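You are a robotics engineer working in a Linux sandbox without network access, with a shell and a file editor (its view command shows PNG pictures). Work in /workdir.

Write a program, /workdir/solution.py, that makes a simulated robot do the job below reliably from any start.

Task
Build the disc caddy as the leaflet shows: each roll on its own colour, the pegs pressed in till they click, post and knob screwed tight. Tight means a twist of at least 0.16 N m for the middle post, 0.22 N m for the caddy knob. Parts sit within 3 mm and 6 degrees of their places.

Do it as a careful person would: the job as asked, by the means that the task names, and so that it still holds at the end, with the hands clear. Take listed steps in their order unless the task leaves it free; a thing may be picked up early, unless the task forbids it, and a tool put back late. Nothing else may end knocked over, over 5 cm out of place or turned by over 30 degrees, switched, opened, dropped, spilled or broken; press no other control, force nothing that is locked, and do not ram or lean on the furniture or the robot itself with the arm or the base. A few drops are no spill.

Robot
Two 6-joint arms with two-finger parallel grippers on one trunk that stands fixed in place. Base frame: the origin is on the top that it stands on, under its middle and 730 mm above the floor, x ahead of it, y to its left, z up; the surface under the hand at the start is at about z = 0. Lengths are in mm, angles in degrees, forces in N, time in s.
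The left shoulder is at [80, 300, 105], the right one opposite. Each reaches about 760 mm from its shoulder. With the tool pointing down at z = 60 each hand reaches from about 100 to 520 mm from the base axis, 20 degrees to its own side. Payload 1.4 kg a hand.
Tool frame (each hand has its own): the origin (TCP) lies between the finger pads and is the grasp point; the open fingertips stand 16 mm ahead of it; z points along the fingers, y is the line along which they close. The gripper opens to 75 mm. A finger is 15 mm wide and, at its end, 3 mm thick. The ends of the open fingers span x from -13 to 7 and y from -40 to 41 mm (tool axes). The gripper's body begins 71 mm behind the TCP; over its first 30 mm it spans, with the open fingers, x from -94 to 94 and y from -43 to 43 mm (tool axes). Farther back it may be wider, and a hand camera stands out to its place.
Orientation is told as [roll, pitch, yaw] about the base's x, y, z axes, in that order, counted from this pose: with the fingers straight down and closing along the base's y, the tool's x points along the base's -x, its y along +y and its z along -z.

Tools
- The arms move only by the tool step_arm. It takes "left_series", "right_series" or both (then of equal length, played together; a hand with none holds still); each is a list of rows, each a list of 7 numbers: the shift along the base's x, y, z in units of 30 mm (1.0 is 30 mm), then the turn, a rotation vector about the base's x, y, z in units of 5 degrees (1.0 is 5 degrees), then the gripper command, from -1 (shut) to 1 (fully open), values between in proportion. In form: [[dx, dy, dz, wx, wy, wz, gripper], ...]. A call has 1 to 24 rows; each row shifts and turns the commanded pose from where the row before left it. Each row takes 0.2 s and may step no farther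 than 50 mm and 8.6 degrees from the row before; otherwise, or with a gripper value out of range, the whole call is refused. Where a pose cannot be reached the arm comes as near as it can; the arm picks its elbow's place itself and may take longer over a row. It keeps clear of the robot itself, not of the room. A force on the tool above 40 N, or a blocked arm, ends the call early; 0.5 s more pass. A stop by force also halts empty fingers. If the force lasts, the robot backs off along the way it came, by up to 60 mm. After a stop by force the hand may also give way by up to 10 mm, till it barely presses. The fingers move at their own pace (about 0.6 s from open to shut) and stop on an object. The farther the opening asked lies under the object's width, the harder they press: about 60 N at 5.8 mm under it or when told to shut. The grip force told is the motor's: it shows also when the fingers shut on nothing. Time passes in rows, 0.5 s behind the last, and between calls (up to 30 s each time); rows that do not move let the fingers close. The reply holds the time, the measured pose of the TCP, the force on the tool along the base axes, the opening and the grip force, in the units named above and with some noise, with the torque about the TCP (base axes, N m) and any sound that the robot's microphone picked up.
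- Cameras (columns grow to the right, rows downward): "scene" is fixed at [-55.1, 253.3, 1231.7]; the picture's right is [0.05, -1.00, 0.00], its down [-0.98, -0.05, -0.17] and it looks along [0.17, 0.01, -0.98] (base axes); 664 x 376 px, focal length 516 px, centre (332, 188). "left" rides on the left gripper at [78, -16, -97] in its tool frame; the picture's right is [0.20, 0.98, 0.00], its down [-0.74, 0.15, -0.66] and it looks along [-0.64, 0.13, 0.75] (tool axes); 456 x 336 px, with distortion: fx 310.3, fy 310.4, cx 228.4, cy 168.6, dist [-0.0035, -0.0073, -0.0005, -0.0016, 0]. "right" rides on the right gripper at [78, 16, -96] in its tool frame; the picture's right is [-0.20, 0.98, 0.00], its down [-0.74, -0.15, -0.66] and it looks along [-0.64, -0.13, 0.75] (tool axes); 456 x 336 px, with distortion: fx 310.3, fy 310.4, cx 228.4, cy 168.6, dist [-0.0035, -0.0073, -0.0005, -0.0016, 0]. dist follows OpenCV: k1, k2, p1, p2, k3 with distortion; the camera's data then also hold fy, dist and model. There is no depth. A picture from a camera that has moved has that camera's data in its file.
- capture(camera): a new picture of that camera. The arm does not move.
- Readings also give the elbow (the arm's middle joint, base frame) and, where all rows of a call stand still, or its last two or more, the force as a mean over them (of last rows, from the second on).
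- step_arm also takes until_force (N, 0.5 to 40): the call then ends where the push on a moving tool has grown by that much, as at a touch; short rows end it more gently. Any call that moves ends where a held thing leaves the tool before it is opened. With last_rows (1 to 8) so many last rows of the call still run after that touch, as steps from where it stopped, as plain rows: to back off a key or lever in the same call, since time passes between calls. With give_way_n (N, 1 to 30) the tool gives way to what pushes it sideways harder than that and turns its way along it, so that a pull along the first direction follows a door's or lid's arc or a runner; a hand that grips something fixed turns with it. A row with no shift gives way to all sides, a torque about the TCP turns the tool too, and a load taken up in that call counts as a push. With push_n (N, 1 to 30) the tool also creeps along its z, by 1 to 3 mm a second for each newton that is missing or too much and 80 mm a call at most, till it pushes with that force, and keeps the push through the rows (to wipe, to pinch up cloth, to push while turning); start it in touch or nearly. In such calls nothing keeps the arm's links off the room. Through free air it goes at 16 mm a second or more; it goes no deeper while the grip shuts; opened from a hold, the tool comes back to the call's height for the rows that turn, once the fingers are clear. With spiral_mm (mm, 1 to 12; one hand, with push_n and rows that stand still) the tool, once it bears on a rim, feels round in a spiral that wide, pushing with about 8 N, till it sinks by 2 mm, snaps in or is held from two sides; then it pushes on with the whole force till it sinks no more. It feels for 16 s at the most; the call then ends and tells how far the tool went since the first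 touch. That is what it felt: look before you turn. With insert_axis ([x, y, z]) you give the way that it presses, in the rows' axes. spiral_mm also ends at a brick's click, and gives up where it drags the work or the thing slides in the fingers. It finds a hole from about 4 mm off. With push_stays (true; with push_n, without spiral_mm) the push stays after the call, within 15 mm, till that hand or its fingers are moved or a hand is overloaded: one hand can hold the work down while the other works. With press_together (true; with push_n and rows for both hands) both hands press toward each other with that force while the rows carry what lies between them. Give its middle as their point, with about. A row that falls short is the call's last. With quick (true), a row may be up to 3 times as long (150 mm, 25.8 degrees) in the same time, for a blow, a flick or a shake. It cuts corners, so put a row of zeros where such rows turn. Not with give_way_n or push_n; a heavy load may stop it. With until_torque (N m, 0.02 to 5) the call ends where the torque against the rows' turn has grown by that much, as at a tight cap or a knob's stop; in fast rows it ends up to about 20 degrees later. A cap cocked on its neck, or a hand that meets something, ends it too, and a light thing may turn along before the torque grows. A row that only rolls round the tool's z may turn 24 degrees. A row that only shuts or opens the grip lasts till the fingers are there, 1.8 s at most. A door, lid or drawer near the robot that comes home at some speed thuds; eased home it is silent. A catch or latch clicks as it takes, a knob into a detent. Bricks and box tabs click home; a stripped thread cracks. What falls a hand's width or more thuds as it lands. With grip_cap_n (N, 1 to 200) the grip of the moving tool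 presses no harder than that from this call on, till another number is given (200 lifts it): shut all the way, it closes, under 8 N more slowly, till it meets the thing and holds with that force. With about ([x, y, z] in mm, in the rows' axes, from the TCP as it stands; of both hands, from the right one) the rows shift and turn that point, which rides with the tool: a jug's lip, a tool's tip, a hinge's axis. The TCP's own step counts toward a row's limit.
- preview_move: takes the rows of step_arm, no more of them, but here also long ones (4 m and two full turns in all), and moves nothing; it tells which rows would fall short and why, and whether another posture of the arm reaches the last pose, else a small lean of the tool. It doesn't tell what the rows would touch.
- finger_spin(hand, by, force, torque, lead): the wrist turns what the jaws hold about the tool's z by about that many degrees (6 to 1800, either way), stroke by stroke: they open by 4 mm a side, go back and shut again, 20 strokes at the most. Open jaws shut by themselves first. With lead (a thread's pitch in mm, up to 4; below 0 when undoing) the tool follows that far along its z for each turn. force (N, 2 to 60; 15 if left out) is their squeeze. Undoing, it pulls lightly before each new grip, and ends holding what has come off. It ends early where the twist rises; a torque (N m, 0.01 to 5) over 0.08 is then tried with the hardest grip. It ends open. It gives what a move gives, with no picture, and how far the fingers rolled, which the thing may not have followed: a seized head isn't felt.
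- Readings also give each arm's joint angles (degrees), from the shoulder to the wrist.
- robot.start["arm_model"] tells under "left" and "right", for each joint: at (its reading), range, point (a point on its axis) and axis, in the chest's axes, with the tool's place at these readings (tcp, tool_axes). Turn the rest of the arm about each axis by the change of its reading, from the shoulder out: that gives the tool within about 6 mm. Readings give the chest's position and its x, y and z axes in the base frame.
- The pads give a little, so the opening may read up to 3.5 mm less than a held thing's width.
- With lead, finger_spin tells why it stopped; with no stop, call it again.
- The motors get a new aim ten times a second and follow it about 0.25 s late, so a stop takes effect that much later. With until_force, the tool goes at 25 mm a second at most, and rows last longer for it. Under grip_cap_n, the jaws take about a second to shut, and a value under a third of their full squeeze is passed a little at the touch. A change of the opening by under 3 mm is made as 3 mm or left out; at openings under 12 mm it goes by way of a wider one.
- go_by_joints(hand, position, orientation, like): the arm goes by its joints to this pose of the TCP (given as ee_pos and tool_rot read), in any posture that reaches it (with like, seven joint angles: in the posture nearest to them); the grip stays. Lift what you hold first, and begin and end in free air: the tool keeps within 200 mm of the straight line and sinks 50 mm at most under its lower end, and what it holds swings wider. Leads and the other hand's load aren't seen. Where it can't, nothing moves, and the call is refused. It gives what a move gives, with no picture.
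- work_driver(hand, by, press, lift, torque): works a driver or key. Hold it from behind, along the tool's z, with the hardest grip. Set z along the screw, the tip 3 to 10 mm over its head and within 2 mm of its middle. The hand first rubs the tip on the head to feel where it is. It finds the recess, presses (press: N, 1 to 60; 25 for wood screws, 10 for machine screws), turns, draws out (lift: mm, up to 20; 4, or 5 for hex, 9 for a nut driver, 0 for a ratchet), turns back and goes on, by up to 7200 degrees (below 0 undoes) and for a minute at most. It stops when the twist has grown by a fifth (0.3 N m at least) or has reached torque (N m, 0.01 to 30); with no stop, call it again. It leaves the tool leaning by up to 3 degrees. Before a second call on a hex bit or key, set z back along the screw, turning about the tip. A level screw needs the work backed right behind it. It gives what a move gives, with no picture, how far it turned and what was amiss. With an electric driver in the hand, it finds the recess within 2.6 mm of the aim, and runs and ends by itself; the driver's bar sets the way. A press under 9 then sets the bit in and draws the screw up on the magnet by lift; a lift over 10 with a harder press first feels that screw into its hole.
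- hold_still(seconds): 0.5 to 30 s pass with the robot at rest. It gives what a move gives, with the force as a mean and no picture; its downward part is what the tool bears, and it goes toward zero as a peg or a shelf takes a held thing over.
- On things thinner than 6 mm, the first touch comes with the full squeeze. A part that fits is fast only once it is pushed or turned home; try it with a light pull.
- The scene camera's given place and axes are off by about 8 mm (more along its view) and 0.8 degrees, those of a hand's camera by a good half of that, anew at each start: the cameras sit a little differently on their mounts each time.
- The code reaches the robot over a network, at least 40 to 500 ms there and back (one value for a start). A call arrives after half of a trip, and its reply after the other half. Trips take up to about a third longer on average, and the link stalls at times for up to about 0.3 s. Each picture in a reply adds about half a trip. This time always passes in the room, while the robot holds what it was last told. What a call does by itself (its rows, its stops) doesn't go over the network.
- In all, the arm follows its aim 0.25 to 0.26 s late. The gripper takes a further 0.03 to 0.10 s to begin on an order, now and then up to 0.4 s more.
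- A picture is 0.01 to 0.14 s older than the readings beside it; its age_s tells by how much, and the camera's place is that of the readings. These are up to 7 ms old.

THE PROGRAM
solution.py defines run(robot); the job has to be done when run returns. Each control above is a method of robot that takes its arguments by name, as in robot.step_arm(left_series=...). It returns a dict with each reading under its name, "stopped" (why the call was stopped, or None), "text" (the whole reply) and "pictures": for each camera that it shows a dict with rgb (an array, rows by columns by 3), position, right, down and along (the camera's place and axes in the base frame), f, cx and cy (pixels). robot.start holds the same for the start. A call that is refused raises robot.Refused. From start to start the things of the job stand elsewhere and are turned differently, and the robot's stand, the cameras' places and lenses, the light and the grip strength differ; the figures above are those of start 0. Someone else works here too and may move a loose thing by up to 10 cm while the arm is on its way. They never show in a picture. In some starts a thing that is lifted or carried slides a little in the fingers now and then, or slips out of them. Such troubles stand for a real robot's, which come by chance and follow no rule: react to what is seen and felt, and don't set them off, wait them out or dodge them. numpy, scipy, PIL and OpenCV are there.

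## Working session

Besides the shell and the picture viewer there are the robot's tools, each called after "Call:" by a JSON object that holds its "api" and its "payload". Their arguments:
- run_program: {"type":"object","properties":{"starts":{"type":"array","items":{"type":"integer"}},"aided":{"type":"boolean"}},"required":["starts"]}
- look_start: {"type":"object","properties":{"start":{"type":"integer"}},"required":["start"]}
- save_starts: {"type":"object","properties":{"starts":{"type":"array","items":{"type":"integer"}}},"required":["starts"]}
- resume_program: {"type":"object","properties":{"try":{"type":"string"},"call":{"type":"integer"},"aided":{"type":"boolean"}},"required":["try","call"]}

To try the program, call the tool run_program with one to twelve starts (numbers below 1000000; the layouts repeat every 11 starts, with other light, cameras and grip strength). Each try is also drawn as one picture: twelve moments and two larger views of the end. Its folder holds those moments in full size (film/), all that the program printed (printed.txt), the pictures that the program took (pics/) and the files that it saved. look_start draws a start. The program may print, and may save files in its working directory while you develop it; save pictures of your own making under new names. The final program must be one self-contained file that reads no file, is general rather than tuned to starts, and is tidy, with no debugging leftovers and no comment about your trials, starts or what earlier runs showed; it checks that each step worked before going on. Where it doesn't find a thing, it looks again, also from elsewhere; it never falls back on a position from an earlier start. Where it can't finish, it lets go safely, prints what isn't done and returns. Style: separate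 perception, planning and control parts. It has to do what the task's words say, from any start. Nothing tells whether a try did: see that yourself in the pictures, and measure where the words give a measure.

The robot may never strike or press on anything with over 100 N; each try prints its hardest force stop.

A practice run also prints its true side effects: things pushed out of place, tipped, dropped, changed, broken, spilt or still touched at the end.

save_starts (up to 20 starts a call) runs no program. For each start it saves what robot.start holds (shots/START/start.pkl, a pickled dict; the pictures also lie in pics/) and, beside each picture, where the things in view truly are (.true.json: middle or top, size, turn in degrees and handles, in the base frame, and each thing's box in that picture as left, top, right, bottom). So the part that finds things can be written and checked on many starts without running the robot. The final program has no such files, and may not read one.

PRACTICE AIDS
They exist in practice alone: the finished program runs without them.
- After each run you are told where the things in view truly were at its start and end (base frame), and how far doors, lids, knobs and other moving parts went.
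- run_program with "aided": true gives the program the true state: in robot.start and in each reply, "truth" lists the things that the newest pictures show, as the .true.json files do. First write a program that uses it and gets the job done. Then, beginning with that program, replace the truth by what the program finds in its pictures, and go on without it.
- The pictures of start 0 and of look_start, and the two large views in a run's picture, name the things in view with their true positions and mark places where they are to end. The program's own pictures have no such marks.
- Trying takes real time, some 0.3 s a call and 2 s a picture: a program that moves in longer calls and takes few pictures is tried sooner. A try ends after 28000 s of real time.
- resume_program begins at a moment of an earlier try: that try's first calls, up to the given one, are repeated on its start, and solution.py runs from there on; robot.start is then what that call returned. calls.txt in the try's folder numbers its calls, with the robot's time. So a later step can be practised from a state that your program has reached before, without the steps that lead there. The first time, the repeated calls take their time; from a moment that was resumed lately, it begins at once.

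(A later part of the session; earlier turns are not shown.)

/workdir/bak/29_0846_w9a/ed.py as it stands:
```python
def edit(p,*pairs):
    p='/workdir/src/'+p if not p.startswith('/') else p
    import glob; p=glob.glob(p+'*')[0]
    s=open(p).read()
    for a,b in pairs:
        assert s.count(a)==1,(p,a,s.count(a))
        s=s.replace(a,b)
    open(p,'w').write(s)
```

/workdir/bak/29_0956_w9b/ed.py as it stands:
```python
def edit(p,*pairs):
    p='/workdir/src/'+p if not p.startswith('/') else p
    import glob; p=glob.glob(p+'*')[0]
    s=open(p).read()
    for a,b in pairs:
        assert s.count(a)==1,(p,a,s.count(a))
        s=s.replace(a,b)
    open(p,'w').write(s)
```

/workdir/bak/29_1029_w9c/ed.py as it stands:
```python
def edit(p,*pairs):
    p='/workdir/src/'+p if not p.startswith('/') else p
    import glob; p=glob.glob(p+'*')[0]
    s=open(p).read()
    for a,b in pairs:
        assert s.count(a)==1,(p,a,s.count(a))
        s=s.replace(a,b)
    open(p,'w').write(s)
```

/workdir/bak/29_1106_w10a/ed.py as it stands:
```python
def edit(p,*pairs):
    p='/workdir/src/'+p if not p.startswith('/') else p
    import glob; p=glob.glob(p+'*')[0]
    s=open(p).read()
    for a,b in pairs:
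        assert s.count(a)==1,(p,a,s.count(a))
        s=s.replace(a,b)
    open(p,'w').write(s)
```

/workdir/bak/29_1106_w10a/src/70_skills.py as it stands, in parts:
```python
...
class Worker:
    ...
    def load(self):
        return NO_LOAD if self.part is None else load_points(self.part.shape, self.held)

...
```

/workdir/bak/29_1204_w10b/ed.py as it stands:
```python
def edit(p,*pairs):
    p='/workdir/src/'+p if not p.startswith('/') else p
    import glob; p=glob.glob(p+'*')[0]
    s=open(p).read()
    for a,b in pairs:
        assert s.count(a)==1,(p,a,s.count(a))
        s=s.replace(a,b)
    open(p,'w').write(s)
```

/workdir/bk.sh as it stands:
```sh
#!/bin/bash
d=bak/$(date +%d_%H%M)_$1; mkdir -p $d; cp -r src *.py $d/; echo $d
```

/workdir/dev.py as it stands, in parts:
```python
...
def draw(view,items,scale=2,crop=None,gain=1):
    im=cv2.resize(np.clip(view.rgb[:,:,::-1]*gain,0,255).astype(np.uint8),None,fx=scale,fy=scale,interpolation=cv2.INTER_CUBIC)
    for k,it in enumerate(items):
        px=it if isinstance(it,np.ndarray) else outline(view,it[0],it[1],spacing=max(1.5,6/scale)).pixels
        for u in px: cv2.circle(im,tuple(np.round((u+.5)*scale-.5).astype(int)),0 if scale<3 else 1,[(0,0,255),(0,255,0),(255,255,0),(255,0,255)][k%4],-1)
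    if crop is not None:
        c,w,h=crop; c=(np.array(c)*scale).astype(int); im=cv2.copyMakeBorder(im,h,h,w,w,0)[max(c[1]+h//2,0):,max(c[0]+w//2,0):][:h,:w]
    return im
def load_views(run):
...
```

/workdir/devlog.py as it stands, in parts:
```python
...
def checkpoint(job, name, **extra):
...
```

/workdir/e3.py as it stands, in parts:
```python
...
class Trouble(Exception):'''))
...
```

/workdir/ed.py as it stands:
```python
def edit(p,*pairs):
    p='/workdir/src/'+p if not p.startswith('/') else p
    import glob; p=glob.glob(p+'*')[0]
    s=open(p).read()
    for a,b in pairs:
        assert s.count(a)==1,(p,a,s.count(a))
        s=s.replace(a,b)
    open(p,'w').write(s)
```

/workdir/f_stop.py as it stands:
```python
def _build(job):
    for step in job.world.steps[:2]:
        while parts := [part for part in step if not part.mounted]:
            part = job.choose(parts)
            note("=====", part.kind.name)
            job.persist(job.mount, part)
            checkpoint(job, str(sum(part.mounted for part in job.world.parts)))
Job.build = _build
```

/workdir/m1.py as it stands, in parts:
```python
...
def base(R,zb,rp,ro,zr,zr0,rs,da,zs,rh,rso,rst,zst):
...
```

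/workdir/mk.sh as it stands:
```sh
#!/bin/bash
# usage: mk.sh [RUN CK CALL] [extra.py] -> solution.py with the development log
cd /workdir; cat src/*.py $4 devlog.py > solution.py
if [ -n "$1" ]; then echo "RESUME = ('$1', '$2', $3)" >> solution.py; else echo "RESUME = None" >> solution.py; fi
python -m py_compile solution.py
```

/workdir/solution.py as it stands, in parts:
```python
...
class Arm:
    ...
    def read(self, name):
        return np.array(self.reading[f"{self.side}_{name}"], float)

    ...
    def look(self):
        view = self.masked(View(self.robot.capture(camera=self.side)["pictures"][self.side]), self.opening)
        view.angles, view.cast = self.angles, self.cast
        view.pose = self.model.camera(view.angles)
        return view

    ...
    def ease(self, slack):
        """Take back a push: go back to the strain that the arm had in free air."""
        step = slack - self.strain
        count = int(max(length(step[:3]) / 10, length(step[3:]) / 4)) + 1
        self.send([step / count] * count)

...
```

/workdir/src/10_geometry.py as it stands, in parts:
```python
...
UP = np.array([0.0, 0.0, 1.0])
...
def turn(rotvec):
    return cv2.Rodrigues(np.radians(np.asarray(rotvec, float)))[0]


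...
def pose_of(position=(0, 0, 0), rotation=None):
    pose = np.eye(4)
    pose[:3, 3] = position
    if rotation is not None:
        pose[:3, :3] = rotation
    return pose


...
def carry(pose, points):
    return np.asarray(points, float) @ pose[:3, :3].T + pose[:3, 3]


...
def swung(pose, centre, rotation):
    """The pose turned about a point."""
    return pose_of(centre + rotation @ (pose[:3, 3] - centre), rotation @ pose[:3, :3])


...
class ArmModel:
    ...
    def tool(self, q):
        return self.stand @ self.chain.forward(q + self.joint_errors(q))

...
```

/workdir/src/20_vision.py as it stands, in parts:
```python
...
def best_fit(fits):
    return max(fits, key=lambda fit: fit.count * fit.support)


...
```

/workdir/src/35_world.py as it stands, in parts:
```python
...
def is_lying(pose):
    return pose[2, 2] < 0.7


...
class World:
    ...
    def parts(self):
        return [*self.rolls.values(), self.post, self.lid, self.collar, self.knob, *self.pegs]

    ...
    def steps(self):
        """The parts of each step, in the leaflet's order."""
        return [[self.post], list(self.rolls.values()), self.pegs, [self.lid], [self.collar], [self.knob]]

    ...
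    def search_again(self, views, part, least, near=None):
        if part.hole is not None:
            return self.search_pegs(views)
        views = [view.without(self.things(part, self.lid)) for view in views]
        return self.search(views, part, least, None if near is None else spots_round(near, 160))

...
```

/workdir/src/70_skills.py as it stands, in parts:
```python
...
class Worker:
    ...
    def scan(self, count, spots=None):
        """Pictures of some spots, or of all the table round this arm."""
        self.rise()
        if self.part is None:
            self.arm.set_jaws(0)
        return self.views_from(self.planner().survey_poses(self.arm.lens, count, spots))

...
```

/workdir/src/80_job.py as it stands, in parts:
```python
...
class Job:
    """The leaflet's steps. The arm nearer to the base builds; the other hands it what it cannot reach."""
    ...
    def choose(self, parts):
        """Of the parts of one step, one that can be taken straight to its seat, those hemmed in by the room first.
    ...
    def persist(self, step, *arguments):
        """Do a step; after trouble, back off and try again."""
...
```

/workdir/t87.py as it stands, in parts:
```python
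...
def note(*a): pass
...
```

```bash
cd /workdir && grep -v "fallen\|\] grip\|settle" runs/054_start3/notes.txt | head -62 | cut -c1-190; grep -n "=====" runs/054_start3/notes.txt
```

```text
[148 p0 t0] ===== post
[155 p3 t235] search post [(373.0, 190.0, 0.0, 0.22), (190.0, 393.0, 0.0, 0.21)]
[179 p13 t275] search post [(275.0, -68.0, 0.0, 0.26), (242.0, -428.0, 0.0, 0.18)]
[180 p13 t275]   ! preview_move ['left hand would fall short: row 1, 2, 3 (row 1: joint 4 at its end (1 is at the shoulder); short by 608.0 mm and 149.0 degrees; another posture of the arm r
[183 p14 t311] lying post [-2.7  -1.28 -2.57  2.05 -2.12  2.75] 0.7 62
[187 p15 t316] lying post [ 1.13  1.26  5.42 -1.36  3.89 -2.77] 0.82 165
[189 p16 t318] lying post [ 0.85  0.69  0.25 -1.48 -0.91  0.28] 0.83 199
[189 p16 t318] grasp miss 6.001988774236456 [ 0.02  1.6  -0.27]
[193 p17 t320] lying post [-0.84  1.04 -0.56  0.95  0.71 -0.04] 0.78 185
[193 p17 t320] grasp miss 5.291735530684786 [0.27 0.47 0.11]
[197 p18 t323] lying post [-1.17  0.38 -0.38  1.02  1.25 -0.11] 0.8 187
[197 p18 t323] grasp miss 5.546981164285054 [0.24 0.96 0.1 ]
[201 p18 t326]   ! step_arm ['stopped in row 1 (left hand): the force on the tool passed its limit at 40 N (the readings are from after the stop); the commanded pose is now the measured one'
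[201 p18 t326] opening 32.5 0.3 held [-75.61  -3.42  -8.14]
[201 p18 t326] TROUBLE the fingers did not get the post
[211 p21 t343] search post [(377.0, 184.0, 0.0, 0.18), (322.0, 99.0, 0.0, 0.15)]
[234 p31 t382] search post [(275.0, -68.0, 0.0, 0.27), (240.0, -428.0, 0.0, 0.17)]
[235 p31 t382]   ! preview_move ['left hand would fall short: row 1, 2, 3 (row 1: joint 4 at its end (1 is at the shoulder); short by 578.0 mm and 19.0 degrees; another posture of the arm re
[238 p32 t417] lying post [ 0.09 -0.69 -3.79  0.59 -2.12  1.22] 0.87 92
[241 p33 t421] lying post [-0.77  1.88  3.18 -2.16  3.73  0.55] 0.87 146
[243 p34 t424] lying post [ 0.43  0.15  0.24  0.21 -0.29 -0.09] 0.87 195
[243 p34 t424] grasp miss 3.3619126505293466 [ 0.1  -0.08  0.14]
[246 p35 t425] lying post [ 0.18 -0.4   1.35 -1.78 -0.06  0.4 ] 0.85 181
[246 p35 t425] grasp miss 1.1756844265877981 [-0.71  0.86  0.25]
[250 p35 t429] opening 26.9 59.4 held [74.93 -0.18  9.97]
[256 p35 t444]   ! preview_move ['every row is in reach']
[257 p35 t444]   ! preview_move ['every row is in reach']
[261 p36 t450] lying post [ -3.64 -12.97   0.97   0.01  -0.26   0.92] 0.82 99
[264 p37 t455] lying post [-3.47  5.2   1.73 -0.68  0.93 -0.47] 0.94 173
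[266 p38 t457] lying post [ 0.98 -0.29  1.16  1.42  0.02  0.33] 0.92 202
[266 p38 t457] grasp miss 2.6088434734857398 [-0.23  0.19  0.53]
[270 p38 t461] opening 26.9 58.8 held [68.52  0.25 37.89]
[275 p39 t470] held post [ 1.3   0.7  -1.18 -0.13  0.21  0.03] 0.95 154 [ 1.77  0.62 -1.71 -0.09  0.32  0.02] 0.95 156
[277 p39 t473] down 3 [-1.52 -0.63  3.45] [0.  0.5 1.6]
[278 p39 t475] down -6 [ 3.25 -7.2   4.13] [-1.3  0.4  2.8]
[281 p40 t477] locate post [ 2.28 -0.02  1.23] 0.43 73 0.04
[281 p40 t477] TROUBLE the post is not where it was
[290 p43 t490] search post [(180.0, -32.0, 0.0, 0.49), (275.0, -68.0, 0.0, 0.27)]
[291 p43 t490]   ! preview_move ['every row is in reach']
[294 p44 t494] locate post [3.86 4.37 0.27] 0.96 132 0.61
[297 p45 t497] locate post [-0.07  0.8  -0.01] 0.96 110 0.54
[299 p46 t501] locate post [-0.09  1.85  1.42] 0.88 215 0.56
[299 p46 t501] grasp miss 2.8713118684310697 [0.25 0.01 0.2 ]
[301 p46 t503] opening 26.7 58.9 held [-0.58 -0.08 85.16]
[302 p46 t505] first stroke 98.04308985515107 -111.95691014484893
[302 p46 t505] bring post 1 twist 60
[306 p47 t513] held post [ 0.52  0.29 -0.98  0.37 -0.2   0.  ] 0.9 174 [ 0.85  0.24 -1.94  0.28 -0.66  0.  ] 0.88 166
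[306 p47 t513] base [-2.23 -0.09 -0.5   0.15 -0.04 -0.11] 0.79 375
[308 p48 t515] held post [ 1.55  0.15 -1.31  0.44  0.28  0.  ] 0.8 156 [ 1.88  0.09 -1.92  0.4   0.11  0.  ] 0.79 154
[308 p48 t515] base [-0.74 -0.44 -0.3   0.14 -0.04 -0.07] 0.81 441
[312 p48 t518] aligned 1.6 [ 0.07  0.03 18.66]
[313 p48 t520] down 9 [ 0.28 -0.19  9.25] [ 0.5 -0.7 -1.1]
[314 p48 t521] down 1 [0.95 0.58 3.74] [1.  0.6 3.6]
[315 p48 t529] started [ 0.84 -0.41  3.36] [-3.   1.5 -1.8]
[318 p48 t531]   ! preview_move ['every row is in reach']
[319 p48 t531]   ! preview_move ['every row is in reach']
[320 p48 t531]   ! preview_move ['every row is in reach']
[321 p48 t531]   ! preview_move ['every row is in reach']
[322 p48 t531]   ! preview_move ['every row is in reach']
[323 p48 t531]   ! preview_move ['every row is in reach']
[324 p48 t531]   ! preview_move ['every row is in reach']
[325 p48 t531]   ! preview_move ['every row is in reach']
1:[148 p0 t0] ===== post
229:[409 p53 t679] ===== yellow roll
261:[440 p60 t714] ===== green roll
305:[483 p67 t754] ===== white roll
341:[522 p73 t796] ===== blue roll
```

View /workdir/runs/054_start3/film.png

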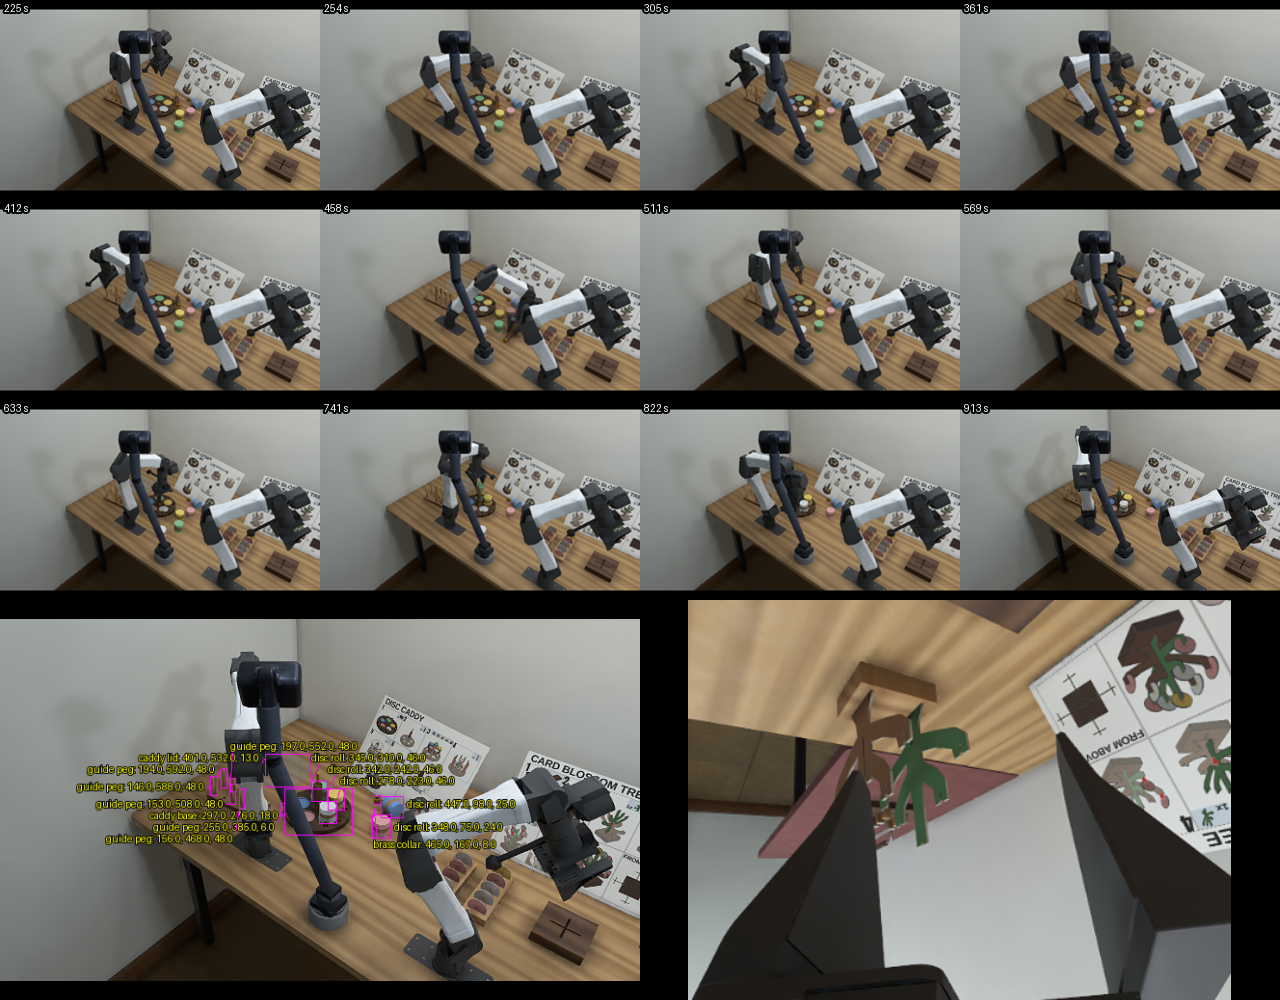

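```bash
cd /workdir && ./bk.sh w11a; ./mk.sh 049_start10 dropped 159 f_stop.py
```

```text
bak/29_1255_w11a
```

Call:
{"api": "resume_program", "payload": {"try": "049_start10", "call": 159}}

```text
start 10: the program ran to its end; ended at 925 s after 423 calls; force stops 0; side effects: none; picture: runs/055_start10/film.png
truly, at the start (base frame, mm): caddy base middle [297.0, 262.0, 18.0], turned -93.0 degrees; disc roll middle [290.0, 10.0, 24.0], turned 77.0 degrees; disc roll middle [125.0, 133.0, 24.0], turned 101.0 degrees; disc roll middle [273.0, 84.0, 24.0], turned 86.0 degrees; disc roll middle [187.0, 2.0, 24.0], turned 50.0 degrees; disc roll middle [384.0, 95.0, 24.0], turned 72.0 degrees; caddy lid middle [433.0, 531.0, 13.0], turned 90.0 degrees; brass collar middle [352.0, -2.0, 8.0], turned 79.0 degrees; guide peg middle [121.0, 588.0, 48.0], turned 108.0 degrees; guide peg middle [133.0, 550.0, 48.0], turned 108.0 degrees; guide peg middle [146.0, 512.0, 48.0], turned 108.0 degrees; guide peg middle [158.0, 474.0, 48.0], turned 108.0 degrees; guide peg middle [167.0, 603.0, 48.0], turned 108.0 degrees; guide peg middle [179.0, 565.0, 48.0], turned 108.0 degrees; guide peg middle [191.0, 527.0, 48.0], turned 108.0 degrees; middle post middle [436.0, -24.0, 72.0], turned 111.0 degrees
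truly, at the end (base frame, mm): caddy base middle [297.0, 262.0, 18.0], turned -93.0 degrees; disc roll middle [365.0, 88.0, 25.0], turned 98.0 degrees; disc roll middle [276.0, 208.0, 46.0], turned 27.0 degrees; disc roll middle [342.0, 225.0, 46.0], turned 133.0 degrees; disc roll middle [344.0, 293.0, 46.0], turned -168.0 degrees; disc roll middle [153.0, -15.0, 25.0], turned -92.0 degrees; caddy lid middle [433.0, 531.0, 13.0], turned 90.0 degrees; guide peg middle [158.0, 474.0, 48.0], turned 108.0 degrees; guide peg middle [171.0, 436.0, 48.0], turned 108.0 degrees; guide peg middle [191.0, 527.0, 48.0], turned 108.0 degrees; guide peg middle [255.0, 386.0, 6.0], turned 130.0 degrees; guide peg middle [216.0, 451.0, 48.0], turned 108.0 degrees; middle post middle [297.0, 262.0, 94.0], turned -157.0 degrees; caddy knob middle [233.0, 30.0, 19.0], turned 84.0 degrees; blossom disc middle [229.0, -288.0, 35.0], turned -90.0 degrees; peg block middle [169.0, 519.0, 9.0], turned -72.0 degrees
Trouble: the hand is held back
Trouble: stopped on the way: out of reach
Trouble: the hand is held back
Trouble: stopped on the way: out of reach
Trouble: the hand is held back
Trouble: stopped on the way: out of reach
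Trouble: the hand is held back
Trouble: stopped on the way: out of reach
Trouble: giving up after too many attempts at one step
Not done: blue roll, pink roll, peg, peg, peg, peg, peg, peg, peg, peg, peg, peg, lid, collar, knob
```

```bash
cd /workdir && ./mk.sh 049_start6 dropped 165 f_stop.py
```

```text
(no output)
```

Call:
{"api": "resume_program", "payload": {"try": "049_start6", "call": 165}}

```text
start 6: the program ran to its end; ended at 1170 s after 570 calls; force stops 0; side effects: none; picture: runs/056_start6/film.png
truly, at the start (base frame, mm): caddy base middle [248.0, 312.0, 18.0], turned -97.0 degrees; disc roll middle [270.0, 44.0, 24.0], turned 84.0 degrees; disc roll middle [156.0, 136.0, 24.0], turned 78.0 degrees; disc roll middle [254.0, 148.0, 24.0], turned 94.0 degrees; disc roll middle [190.0, 52.0, 24.0], turned 84.0 degrees; disc roll middle [374.0, 140.0, 24.0], turned 101.0 degrees; caddy lid middle [385.0, 576.0, 13.0], turned 86.0 degrees; brass collar middle [352.0, 52.0, 8.0], turned 107.0 degrees; guide peg middle [95.0, 658.0, 48.0], turned 104.0 degrees; guide peg middle [105.0, 619.0, 48.0], turned 104.0 degrees; guide peg middle [114.0, 581.0, 48.0], turned 104.0 degrees; guide peg middle [124.0, 542.0, 48.0], turned 104.0 degrees; guide peg middle [134.0, 503.0, 48.0], turned 104.0 degrees; guide peg middle [141.0, 670.0, 48.0], turned 104.0 degrees; guide peg middle [151.0, 631.0, 48.0], turned 104.0 degrees; guide peg middle [161.0, 592.0, 48.0], turned 104.0 degrees
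truly, at the end (base frame, mm): caddy base middle [248.0, 312.0, 18.0], turned -97.0 degrees; disc roll middle [192.0, 320.0, 46.0], turned -102.0 degrees; disc roll middle [222.0, 259.0, 46.0], turned 58.0 degrees; disc roll middle [290.0, 271.0, 46.0], turned 131.0 degrees; disc roll middle [300.0, 340.0, 46.0], turned -145.0 degrees; disc roll middle [238.0, 370.0, 46.0], turned -107.0 degrees; caddy lid middle [385.0, 576.0, 13.0], turned 86.0 degrees; brass collar middle [307.0, 39.0, 8.0], turned -34.0 degrees; guide peg middle [134.0, 503.0, 48.0], turned 104.0 degrees; guide peg middle [151.0, 631.0, 48.0], turned 104.0 degrees; guide peg middle [161.0, 592.0, 48.0], turned 104.0 degrees; guide peg middle [128.0, 367.0, 6.0], turned 141.0 degrees; guide peg middle [180.0, 515.0, 48.0], turned 104.0 degrees; middle post middle [248.0, 312.0, 94.0], turned -31.0 degrees; peg block middle [138.0, 586.0, 9.0], turned -76.0 degrees; blossom disc middle [217.0, -238.0, 35.0], turned -90.0 degrees
Trouble: the post is not where it was
Trouble: the post is not found
Trouble: the post is not where it was
Not done: peg, peg, peg, peg, peg, peg, peg, peg, peg, peg, lid, collar, knob
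```

```bash
cd /workdir && sed -n '/===== blue/,$p' runs/055_start10/notes.txt | grep -v "fallen\|\] grip" | head -44 | cut -c1-250; echo; grep -v "fallen\|\] grip\|settle\|preview" runs/056_start6/notes.txt | head -40 | cut -c1-160
```

```text
[417 p42 t695] ===== blue roll
[427 p45 t719] search blue roll [(429.0, 121.0, 0.0, 0.34), (404.0, 139.0, 0.0, 0.26)]
[448 p55 t754] search blue roll [(430.0, 125.0, 0.0, 0.29), (402.0, 140.0, 0.0, 0.27)]
[449 p55 t754]   ! preview_move ['left hand would fall short: row 1 (row 1: joint 4 at its end (1 is at the shoulder); short by 599.0 mm and 143.0 degrees; another posture of the arm reaches the last pose)']
[450 p55 t754]   ! preview_move ['left hand would fall short: row 1 (row 1: joint 4 at its end (1 is at the shoulder); short by 540.0 mm and 40.0 degrees; another posture of the arm reaches the last pose)']
[451 p55 t754]   ! preview_move ['left hand would fall short: row 1, 2, 3 (row 1: joint 4 at its end (1 is at the shoulder); short by 594.0 mm and 65.0 degrees; another posture of the arm reaches the last pose)']
[452 p55 t754]   ! preview_move ['left hand would fall short: row 1 (row 1: joint 4 at its end (1 is at the shoulder); short by 602.0 mm and 145.0 degrees; another posture of the arm reaches the last pose)']
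[455 p56 t770] lying blue roll [-0.62 -1.69  0.31 -0.51  0.03 -0.65] 0.96 161
[459 p57 t776] lying blue roll [-0.26  1.5  -1.75 -0.5   0.6   0.31] 0.95 298
[461 p58 t779] lying blue roll [-0.37 -0.12  0.26  1.14 -0.54  0.18] 0.92 340
[461 p58 t779] grasp miss 2.9169554801823194 [-0.07 -0.37  0.36]
[461 p58 t779]   settle [ 0.72 -0.38  2.8 ] 0.52
[462 p58 t781]   settle [ 0.83 -0.29  2.6 ] 0.51
[463 p58 t782]   settle [ 0.3  -0.11  2.41] 0.38
[464 p58 t783]   settle [-0.65  0.47 -1.31] 0.64
[465 p58 t785] opening 48.9 16.4 held [-37.48  -0.13  21.45]
[471 p58 t804]   ! preview_move ['left hand would fall short: row 1, 2, 3 (row 1: joint 6 at its end (1 is at the shoulder); short by 106.0 mm and 170.0 degrees; another posture of the arm reaches the last pose)']
[472 p58 t804]   ! preview_move ['every row is in reach']
[473 p58 t804]   ! preview_move ['every row is in reach']
[474 p58 t804]   ! preview_move ['every row is in reach']
[475 p58 t804]   ! preview_move ['every row is in reach']
[476 p58 t804]   ! preview_move ['every row is in reach']
[477 p58 t804]   ! preview_move ['every row is in reach']
[478 p58 t804]   ! preview_move ['every row is in reach']
[479 p58 t804]   ! preview_move ['left hand would fall short: row 1, 2 (row 1: joint 4 at its end (1 is at the shoulder); short by 24.0 mm and 23.0 degrees; another posture of the arm reaches the last pose)']
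[480 p58 t804]   ! preview_move ['every row is in reach']
[481 p58 t804]   ! preview_move ['left hand would fall short: row 1, 2 (row 1: joint 4 at its end (1 is at the shoulder); short by 42.0 mm and 54.0 degrees; another posture of the arm reaches the last pose)']
[482 p58 t804]   ! preview_move ['left hand would fall short: row 1, 2 (row 1: joint 4 at its end (1 is at the shoulder); short by 56.0 mm and 81.0 degrees; another posture of the arm reaches the last pose)']
[486 p59 t818] lying blue roll [-1.7   5.97  1.62 -0.24  0.58 -1.77] 0.96 130
[489 p60 t823] lying blue roll [-3.24  0.69  2.81 -2.86  0.02  0.08] 0.96 214
[491 p61 t827] lying blue roll [-0.38 -0.01 -0.98 -1.29  0.61  0.04] 0.95 248
[491 p61 t827] grasp miss 14.878892700875818 [-0.3   0.41 -0.4 ]
[491 p61 t827]   settle [ -0.25   0.63 -14.86] 0.65
[492 p61 t829]   settle [ -0.56   1.26 -13.63] 0.64
[493 p61 t830] TROUBLE the hand is held back
[494 p61 t832] TROUBLE stopped on the way: out of reach
[497 p61 t835]   ! preview_move ['left hand would fall short: row 1 (row 1: joint 4 at its end (1 is at the shoulder); short by 21.0 mm and 4.0 degrees; another posture of the arm reaches the last pose)']
[498 p61 t835]   ! preview_move ['every row is in reach']
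[499 p61 t835]   ! preview_move ['left hand would fall short: row 1, 2 (row 1: joint 4 at its end (1 is at the shoulder); short by 169.0 mm and 136.0 degrees; another posture of the arm reaches the last pose)']
[500 p61 t835]   ! preview_move ['left hand would fall short: row 1 (row 1: joint 4 at its end (1 is at the shoulder); short by 21.0 mm and 4.0 degrees; another posture of the arm reaches the last pose)']
[501 p61 t835]   ! preview_move ['every row is in reach']
[502 p61 t835]   ! preview_move ['left hand would fall short: row 1, 2 (row 1: joint 4 at its end (1 is at the shoulder); short by 169.0 mm and 136.0 degrees; another posture of the arm reaches the last pose)']
[503 p61 t835]   ! preview_move ['every row is in reach']
[504 p61 t835]   ! preview_move ['every row is in reach']

[165 p0 t0] ===== post
[172 p3 t260] search post [(135.0, 466.0, 0.0, 0.2), (165.0, 466.0, 0.0, 0.15)]
[194 p13 t296] search post [(170.0, -12.0, 0.0, 0.21), (388.0, 112.0, 0.0, 0.16)]
[194 p13 t296] search post [(170.0, -12.0, 0.0, 0.21), (388.0, 112.0, 0.0, 0.16)]
[212 p21 t346] calibrated right 8 [ 0.14  0.22 -0.19  1.79 -0.43 -1.91  0.05  0.06  0.72  0.13  0.13  0.1 ] [236.05 313.05  -0.05] [1.27 1.64 0.88 1.29 1.99 2.9
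[230 p29 t374] search post [(168.0, -15.0, 0.0, 0.31), (310.0, 40.0, 0.0, 0.25)]
[237 p30 t381] locate post [2.38 4.73 0.14] 0.37 53 0.21
[237 p30 t381] TROUBLE the post is not where it was
[244 p33 t392] search post [(170.0, -12.0, 0.0, 0.21), (298.0, -102.0, 0.0, 0.17)]
[266 p43 t428] search post [(170.0, -12.0, 0.0, 0.22), (140.0, 390.0, 0.0, 0.19)]
[266 p43 t428] search post [(170.0, -12.0, 0.0, 0.22), (140.0, 390.0, 0.0, 0.19)]
[285 p51 t487] search post [(170.0, -12.0, 0.0, 0.3), (308.0, 38.0, 0.0, 0.24)]
[285 p51 t487] TROUBLE the post is not found
[292 p54 t496] search post [(133.0, 468.0, 0.0, 0.25), (163.0, 468.0, 0.0, 0.2)]
[314 p64 t532] search post [(170.0, -12.0, 0.0, 0.22), (390.0, 112.0, 0.0, 0.18)]
[314 p64 t532] search post [(170.0, -12.0, 0.0, 0.22), (390.0, 112.0, 0.0, 0.18)]
[333 p72 t591] search post [(170.0, -15.0, 0.0, 0.3), (310.0, 40.0, 0.0, 0.25)]
[340 p73 t599] locate post [-0.04  4.51  0.01] 0.38 54 0.22
[340 p73 t599] TROUBLE the post is not where it was
[347 p76 t609] search post [(170.0, -12.0, 0.0, 0.22), (172.0, 18.0, 0.0, 0.17)]
[369 p86 t645] search post [(170.0, -12.0, 0.0, 0.24), (390.0, 112.0, 0.0, 0.19)]
[372 p87 t680] lying post [-0.94  0.6   1.24 -2.34 -1.14 -1.29] 0.87 103
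[375 p88 t684] lying post [ 0.44  0.01 -2.19  0.97 -0.05  0.7 ] 0.81 154
[377 p89 t686] lying post [-1.02 -0.36  0.48  0.49  0.28  0.02] 0.64 110
[377 p89 t686] grasp miss 3.470083972187862 [0.47 0.37 0.12]
[380 p90 t688] lying post [-0.28  0.19  0.03 -0.52  0.53 -0.13] 0.74 136
[380 p90 t688] grasp miss 0.8216964785321091 [-0.19 -0.22 -0.02]
[381 p90 t690] opening 26.9 54.2 held [-66.38   0.33  47.27]
[386 p91 t699] held post [-0.24  0.24 -0.29 -0.13 -0.55 -0.03] 0.94 130 [-0.53  0.26 -0.05 -0.09 -0.66 -0.02] 0.97 135
[390 p91 t704] down 3 [ 1.43 -2.19  4.01] [ 0.7  0.7 -0.8]
[391 p91 t706] down -6 [ 0.79 -0.39 -3.  ] [-0.4  0.5  1.9]
[394 p92 t708] locate post [ 0.75 -1.49 -0.72] 0.84 152 0.42
[398 p93 t716] locate post [-0.51  0.67 -0.7 ] 0.73 101 0.39
[401 p94 t718] locate post [-0.52  0.18 -1.04] 0.91 107 0.4
[403 p95 t723] locate post [ 0.45 -0.45 -3.84] 0.71 178 0.37
[403 p95 t723] grasp miss 2.2464021652371766 [-0.14 -0.2   0.04]
[405 p95 t725] opening 26.9 54.1 held [-0.55 -0.39 86.07]
[406 p95 t727] first stroke 107.38926335109616 -102.61073664890384
[406 p95 t727] bring post 1 twist 60
[410 p96 t734] held post [-0.16  0.03 -0.56 -0.    0.44 -0.  ] 0.91 189 [-0.32  0.08  0.03  0.05  0.83 -0.  ] 0.94 196
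```

```bash
cd /workdir && grep "\] grip" runs/055_start10/notes.txt | grep -v None | sed -n 1,400p | grep blue | head -8; python - <<'P'
exec(open('/workdir/dev.py').read())
start,LOG=pickle.load(open('runs/055_start10/log.pkl','rb'))
for e in LOG:
    if e['kind']=='step_arm' and 328<=e['n']<=336:
        r=e['r']; print(e['n']+159,r['left_ee_pos'],r['left_tool_rot'],r['left_ft_force'],r['left_joint angles'],r['stopped'],[l for l in r['text'].split('\n') if not l.startswith(('left','right','chest','time'))])
P
ls runs/055_start10/film
```

```text
[452 p55 t754] grip blue roll 50 31
[473 p58 t804] grip blue roll 50 31
[482 p58 t804] grip blue roll 8 35
[499 p61 t835] grip blue roll 50 30
[502 p61 t835] grip blue roll 50 30
[511 p61 t835] grip blue roll 8 35
[527 p64 t864] grip blue roll 50 30
[530 p64 t864] grip blue roll 50 30
487 [167.4, -18.8, 214.2] [-36.4, 21.1, -21.5] [-2.5, 1.4, -1.1] [48.9, 16.3, 0.0, 78.6, 83.9, 48.7, 34.9] None []
488 [170.2, -22.2, 76.9] [-9.6, 37.4, -7.5] [4.9, -3.5, 0.0] [51.6, 37.7, 0.0, 80.9, 83.2, 57.5, 41.0] None []
490 [165.2, -21.0, 48.9] [-2.1, 40.1, -2.3] [3.0, -1.4, 8.3] [52.5, 42.8, 0.0, 80.6, 83.2, 58.8, 43.4] None []
492 [165.5, -21.6, 47.7] [-2.4, 40.0, -2.5] [3.7, -3.0, 14.1] [52.5, 42.9, 0.0, 80.7, 82.9, 58.7, 43.4] None []
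493 [165.6, -21.9, 47.5] [-3.1, 40.6, -2.5] [4.7, -4.9, 20.7] [52.2, 43.0, 0.0, 80.9, 82.6, 57.9, 43.1] None []
494 [166.3, -18.1, 158.5] [-33.7, 25.1, -20.9] [1.9, -1.5, 1.0] [49.1, 19.1, 0.0, 88.2, 76.5, 49.0, 34.5] None []
495 [167.5, -18.6, 212.8] [-37.5, 21.8, -23.0] [-1.3, 0.5, -1.8] [48.5, 17.1, 0.0, 78.5, 84.5, 47.4, 33.0] None []
00_0s.png
01_39s.png
02_65s.png
03_111s.png
04_160s.png
05_226s.png
06_282s.png
07_403s.png
08_565s.png
09_736s.png
10_817s.png
11_925s.png
```

```bash
cd /workdir && python - <<'P'
from ed import edit
edit('60',('''        for attempt in range(tries + 1):
            miss = carry(goal, point)''','''        slack = self.strain
        for attempt in range(tries + 1):
            miss = carry(goal, point)'''),
('''                raise Trouble("the hand is held back")''','''                if not self.reading["stopped"]:
                    self.ease(slack)
                raise Trouble("the hand is held back")'''))
edit('35',('''        """Search for a part that lies on its side or stands on something. Gives whether it was found."""
''','''        """Search for a part that lies on its side or stands on something. Gives whether it was found.

        If it was not, the likeliest place is kept for a closer look."""
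'''),
('''        if max(evidence) < 90:
            return False
        part.pose = best_fit(trials[np.argmax(evidence)]).pose
        if not part.lying:
            part.pose = pose_of(part.position)
        return True
''','''        pose = best_fit(trials[np.argmax(evidence)]).pose
        if max(evidence) < 90:
            part.last_seen = pose[:3, 3]
            return False
        part.pose = pose if is_lying(pose) else pose_of(pose[:3, 3])
        return True
'''))
edit('80',('''            part.last_seen = world.base.position
            raise Trouble''','''            raise Trouble'''))
P
cat > f_stop.py <<'P'
def _build(job):
    W = job.world; views = job.builder.scan(10)
    for p in (W.knob, W.collar, *W.rolls.values()):
        if p.pose is None: W.search_again(views, p, 0.42)
    for step in job.world.steps[:2]:
        while parts := [part for part in step if not part.mounted]:
            part = parts[0] if parts[0].pose is None else parts[-1] if parts[-1].pose is None else next((p for p in parts if p.pose is None), None) or job.choose(parts)
            note("=====", part.kind.name)
            job.persist(job.mount, part)
            checkpoint(job, str(sum(part.mounted for part in job.world.parts)))
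Job.build = _build
P
grep CHECKP runs/055_start10/notes.txt; grep -n "last_seen" src/*.py
```

```text
[303 p23 t552] CHECKPOINT 1 call 303
[329 p29 t592] CHECKPOINT 2 call 329
[370 p36 t642] CHECKPOINT 3 call 370
[417 p42 t695] CHECKPOINT 4 call 417
src/35_world.py:35:    last_seen: np.ndarray = None
src/35_world.py:165:            thing.last_seen, thing.pose = (part if part.hole is None else self.rack).position, None
src/35_world.py:202:            part.last_seen = pose[:3, 3]
src/70_skills.py:124:            part.last_seen = part.position
src/70_skills.py:157:            self.part.last_seen, self.part = carry(arm.tool, self.held[:3, 3]), None
src/70_skills.py:268:        self.part.last_seen, self.part = self.carried.position, None
src/80_job.py:79:        if part.last_seen is not None:
src/80_job.py:80:            views = self.builder.scan(3, spots_round(part.last_seen, NEIGHBOURHOOD, 30))
src/80_job.py:81:            if world.search_again(views, part, SURE, part.last_seen):
```

```bash
cd /workdir && ./mk.sh 055_start10 1 303 f_stop.py
```

```text
(no output)
```

Call:
{"api": "resume_program", "payload": {"try": "055_start10", "call": 303}}

```text
start 10: the program ran to its end; ended at 887 s after 161 calls; force stops 0; side effects: none; picture: runs/057_start10/film.png
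truly, at the start (base frame, mm): caddy base middle [297.0, 262.0, 18.0], turned -93.0 degrees; disc roll middle [290.0, 10.0, 24.0], turned 77.0 degrees; disc roll middle [125.0, 133.0, 24.0], turned 101.0 degrees; disc roll middle [273.0, 84.0, 24.0], turned 86.0 degrees; disc roll middle [187.0, 2.0, 24.0], turned 50.0 degrees; disc roll middle [384.0, 95.0, 24.0], turned 72.0 degrees; caddy lid middle [433.0, 531.0, 13.0], turned 90.0 degrees; brass collar middle [352.0, -2.0, 8.0], turned 79.0 degrees; guide peg middle [121.0, 588.0, 48.0], turned 108.0 degrees; guide peg middle [133.0, 550.0, 48.0], turned 108.0 degrees; guide peg middle [146.0, 512.0, 48.0], turned 108.0 degrees; guide peg middle [158.0, 474.0, 48.0], turned 108.0 degrees; guide peg middle [167.0, 603.0, 48.0], turned 108.0 degrees; guide peg middle [179.0, 565.0, 48.0], turned 108.0 degrees; guide peg middle [191.0, 527.0, 48.0], turned 108.0 degrees; middle post middle [436.0, -24.0, 72.0], turned 111.0 degrees
truly, at the end (base frame, mm): caddy base middle [297.0, 262.0, 18.0], turned -93.0 degrees; disc roll middle [365.0, 88.0, 25.0], turned 98.0 degrees; disc roll middle [125.0, 133.0, 24.0], turned 101.0 degrees; disc roll middle [272.0, 84.0, 24.0], turned 87.0 degrees; disc roll middle [245.0, 545.0, 25.0], turned 139.0 degrees; caddy lid middle [433.0, 531.0, 13.0], turned 90.0 degrees; guide peg middle [121.0, 588.0, 48.0], turned 108.0 degrees; guide peg middle [158.0, 474.0, 48.0], turned 108.0 degrees; guide peg middle [171.0, 436.0, 48.0], turned 108.0 degrees; guide peg middle [167.0, 603.0, 48.0], turned 108.0 degrees; guide peg middle [179.0, 565.0, 48.0], turned 108.0 degrees; guide peg middle [191.0, 527.0, 48.0], turned 108.0 degrees; guide peg middle [255.0, 386.0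, 6.0], turned 130.0 degrees; guide peg middle [216.0, 451.0, 48.0], turned 108.0 degrees; middle post middle [297.0, 262.0, 94.0], turned -157.0 degrees; blossom disc middle [229.0, -288.0, 35.0], turned -90.0 degrees
Trouble: the blue roll is not seen in the fingers
Trouble: the blue roll is not seen in the fingers
Trouble: the blue roll is not seen in the fingers
Trouble: the blue roll is not seen in the fingers
Trouble: the blue roll is not seen in the fingers
Trouble: the blue roll is not seen in the fingers
Trouble: the blue roll is not seen in the fingers
Trouble: the blue roll is not seen in the fingers
Trouble: giving up after too many attempts at one step
Trouble: the blue roll is not seen in the fingers
Not done: green roll, blue roll, pink roll, white roll, yellow roll, peg, peg, peg, peg, peg, peg, peg, peg, peg, peg, lid, collar, knob
```

```bash
cd /workdir && grep -v "fallen\|\] grip.*None\|settle\|preview" runs/057_start10/notes.txt | head -40 | cut -c1-200; python - <<'P'
exec(open('/workdir/dev.py').read())
start,LOG,V=load_views('057_start10')
ks=sorted(V)[-22:]; fits={}
for e in LOG:
    if e['kind']=='fit' and 'roll' in e['name']: fits.setdefault(e['pic'],e)
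ks=[k for k in sorted(V) if k>=24][:12]
ims=[draw(V[k],[fits[k]['px'].astype(float)] if k in fits else [],1) for k in ks]
cv2.imwrite('tmp/a.png',np.vstack([np.hstack(ims[i:i+3]) for i in (0,3,6,9)])); print(ks)
P
```

```text
[326 p10 t588] search knob [(238.0, 20.0, 0.0, 0.62), (272.0, -442.0, 0.0, 0.32)]
[326 p10 t588] search collar [(348.0, 0.0, 0.0, 0.59), (262.0, -272.0, 0.0, 0.11)]
[326 p10 t588] search blue roll [(400.0, 142.0, 0.0, 0.3), (430.0, 125.0, 0.0, 0.25)]
[326 p10 t588] search pink roll [(360.0, 95.0, 0.0, 0.41), (330.0, 92.0, 0.0, 0.4)]
[326 p10 t588] ===== blue roll
[334 p13 t608] search blue roll [(429.0, 121.0, 0.0, 0.35), (404.0, 139.0, 0.0, 0.26)]
[355 p23 t642] search blue roll [(430.0, 125.0, 0.0, 0.29), (402.0, 142.0, 0.0, 0.27)]
[355 p23 t642] grip blue roll -50 32
[358 p24 t658] lying blue roll [-0.16 -2.02 -0.06  0.06 -0.17 -0.34] 0.96 165
[362 p25 t664] lying blue roll [-0.33  1.34 -0.9   1.97 -0.97  0.1 ] 0.96 303
[364 p26 t668] lying blue roll [-0.19  0.19 -0.6   0.63  0.34  0.3 ] 0.92 335
[364 p26 t668] grasp miss 1.372195047457517 [0.37 0.54 0.32]
[365 p26 t670] opening 48.9 16.8 held [-37.59   0.2   21.5 ]
[370 p26 t689] grip blue roll -50 32
[370 p26 t689] grip blue roll 8 41
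[374 p27 t695] lying blue roll [ 0.21  1.84  2.41  0.89 -0.16 -0.24] 0.93 153
[377 p28 t700] lying blue roll [ 0.17 -1.01  0.14 -0.29  1.61 -0.03] 0.92 290
[379 p29 t703] lying blue roll [ 0.05  0.67  0.24  0.57  0.81 -0.24] 0.98 303
[379 p29 t703] grasp miss 2.8259654815830952 [ 0.83 -0.37 -0.51]
[382 p29 t708] opening 48.9 16.9 held [-31.45   0.2   35.18]
[387 p30 t719] held blue roll [-0.32 -0.02 -0.93  0.   -0.06  0.  ] 0.1 22 [-10.49  -0.03   3.21  -0.01  -5.38  -0.  ] 0.14 35
[387 p30 t719] TROUBLE the blue roll is not seen in the fingers
[389 p31 t722] held search blue roll [50.13 -0.07 15.41  0.06 70.03  0.04] 0.3 92
[390 p31 t726] bring blue roll 39 twist 85
[394 p32 t736] held blue roll [ 0.33  0.39 -1.48  0.02  0.11  0.  ] 0.22 48 [-2.93  0.03 -7.46  0.01 -7.8   0.  ] 0.26 63
[394 p32 t736] TROUBLE the blue roll is not seen in the fingers
[396 p33 t740] held search blue roll [  4.79  -0.42 -34.93   0.03 -55.42  -0.02] 0.32 85
[399 p33 t747] bring blue roll 39 twist 85
[403 p34 t753] held blue roll [ 1.1   0.56 -1.46  0.03  0.2   0.  ] 0.19 41 [ -8.     0.    -9.51   0.   -14.16  -0.  ] 0.24 60
[403 p34 t753] TROUBLE the blue roll is not seen in the fingers
[405 p35 t756] held search blue roll [43.91  0.17  0.06  0.   69.68  0.  ] 0.3 82
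[408 p35 t764] bring blue roll 39 twist 85
[412 p36 t770] held blue roll [ 1.38  0.52 -0.74  0.01  0.22  0.  ] 0.19 42 [ 4.88  0.36 -2.94  0.02  0.89  0.  ] 0.24 54
[412 p36 t770] TROUBLE the blue roll is not seen in the fingers
[414 p37 t774] held search blue roll [  4.86  -0.34 -33.43   0.03 -53.86  -0.03] 0.29 77
[417 p37 t782] bring blue roll 39 twist 85
[421 p38 t789] held blue roll [ 1.34  0.59 -0.6   0.02  0.32  0.  ] 0.21 46 [ -7.9   -0.07  -8.24  -0.01 -13.54  -0.  ] 0.27 68
[421 p38 t789] TROUBLE the blue roll is not seen in the fingers
[423 p39 t792] held search blue roll [-12.3    0.   -36.08   0.01 -54.82  -0.01] 0.32 77
[426 p39 t800] bring blue roll 39 twist 85
[24, 25, 26, 27, 28, 29, 30, 31, 32, 33, 34, 35]
```

View /workdir/tmp/a.png

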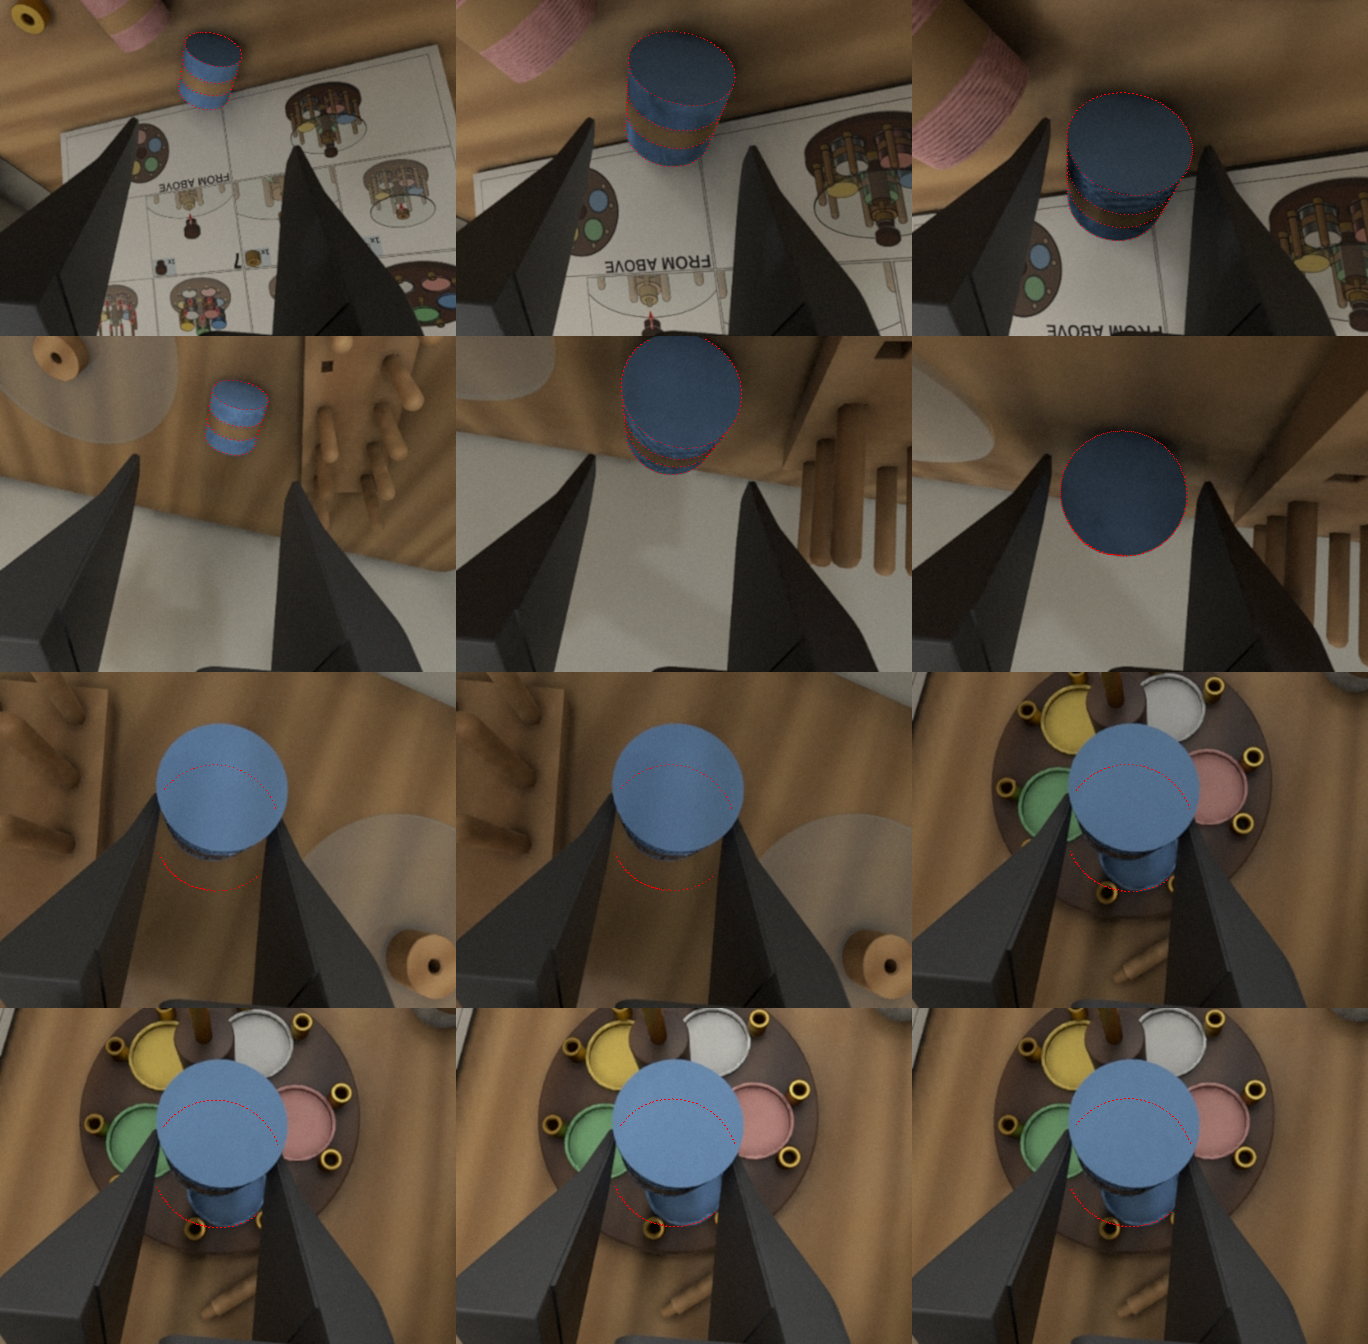

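```bash
cd /workdir && python - <<'P'
from ed import edit
edit('35',('''        slides = np.arange(-12, part.kind.height - part.kind.grip_height, 6)
        starts = [swung(tool @ held @ pose_of(-slide * UP), pads[:3, 3], turn(tip * tool[:3, 1]))
                  for slide in slides for tip in (0, -10, 10, -22, 22, -35, 35, -50, 50, -70, 70, -90, 90)]
''','''        aside, along = np.cross(held[1, :3], UP), np.arange(-12, part.kind.height - part.kind.grip_height, 6)
        starts = [swung(tool @ held @ pose_of(across * aside - slide * UP), pads[:3, 3], turn(tip * tool[:3, 1]))
                  for across in (0, -9, 9) for slide in along
                  for tip in (0, -10, 10, -22, 22, -35, 35, -50, 50, -70, 70, -90, 90)]
'''))
P
./mk.sh 055_start10 1 303 f_stop.py
```

```text
(no output)
```

Call:
{"api": "resume_program", "payload": {"try": "055_start10", "call": 303}}

```text
start 10: the program ran to its end; ended at 1038 s after 298 calls; force stops 0; side effects: none; picture: runs/058_start10/film.png
truly, at the start (base frame, mm): caddy base middle [297.0, 262.0, 18.0], turned -93.0 degrees; disc roll middle [290.0, 10.0, 24.0], turned 77.0 degrees; disc roll middle [125.0, 133.0, 24.0], turned 101.0 degrees; disc roll middle [273.0, 84.0, 24.0], turned 86.0 degrees; disc roll middle [187.0, 2.0, 24.0], turned 50.0 degrees; disc roll middle [384.0, 95.0, 24.0], turned 72.0 degrees; caddy lid middle [433.0, 531.0, 13.0], turned 90.0 degrees; brass collar middle [352.0, -2.0, 8.0], turned 79.0 degrees; guide peg middle [121.0, 588.0, 48.0], turned 108.0 degrees; guide peg middle [133.0, 550.0, 48.0], turned 108.0 degrees; guide peg middle [146.0, 512.0, 48.0], turned 108.0 degrees; guide peg middle [158.0, 474.0, 48.0], turned 108.0 degrees;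 guide peg middle [167.0, 603.0, 48.0], turned 108.0 degrees; guide peg middle [179.0, 565.0, 48.0], turned 108.0 degrees; guide peg middle [191.0, 527.0, 48.0], turned 108.0 degrees; middle post middle [436.0, -24.0, 72.0], turned 111.0 degrees
truly, at the end (base frame, mm): caddy base middle [297.0, 262.0, 18.0], turned -93.0 degrees; disc roll middle [239.0, 265.0, 46.0], turned 165.0 degrees; disc roll middle [275.0, 207.0, 46.0], turned 129.0 degrees; disc roll middle [341.0, 225.0, 46.0], turned 139.0 degrees; disc roll middle [345.0, 293.0, 46.0], turned 82.0 degrees; disc roll middle [280.0, 318.0, 46.0], turned 1.0 degrees; caddy lid middle [433.0, 531.0, 13.0], turned 90.0 degrees; brass collar middle [352.0, -2.0, 8.0], turned 79.0 degrees; guide peg middle [158.0, 474.0, 48.0], turned 108.0 degrees; guide peg middle [170.0, 436.0, 48.0], turned 108.0 degrees; guide peg middle [191.0, 527.0, 48.0], turned 108.0 degrees; guide peg middle [255.0, 386.0, 6.0], turned 130.0 degrees; guide peg middle [216.0, 451.0, 48.0], turned 108.0 degrees; middle post middle [297.0, 262.0, 94.0], turned -157.0 degrees; blossom disc middle [229.0, -288.0, 35.0], turned -90.0 degrees; peg block middle [168.0, 519.0, 9.0], turned -72.0 degrees
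Not done: peg, peg, peg, peg, peg, peg, peg, peg, peg, peg, lid, collar, knob
```

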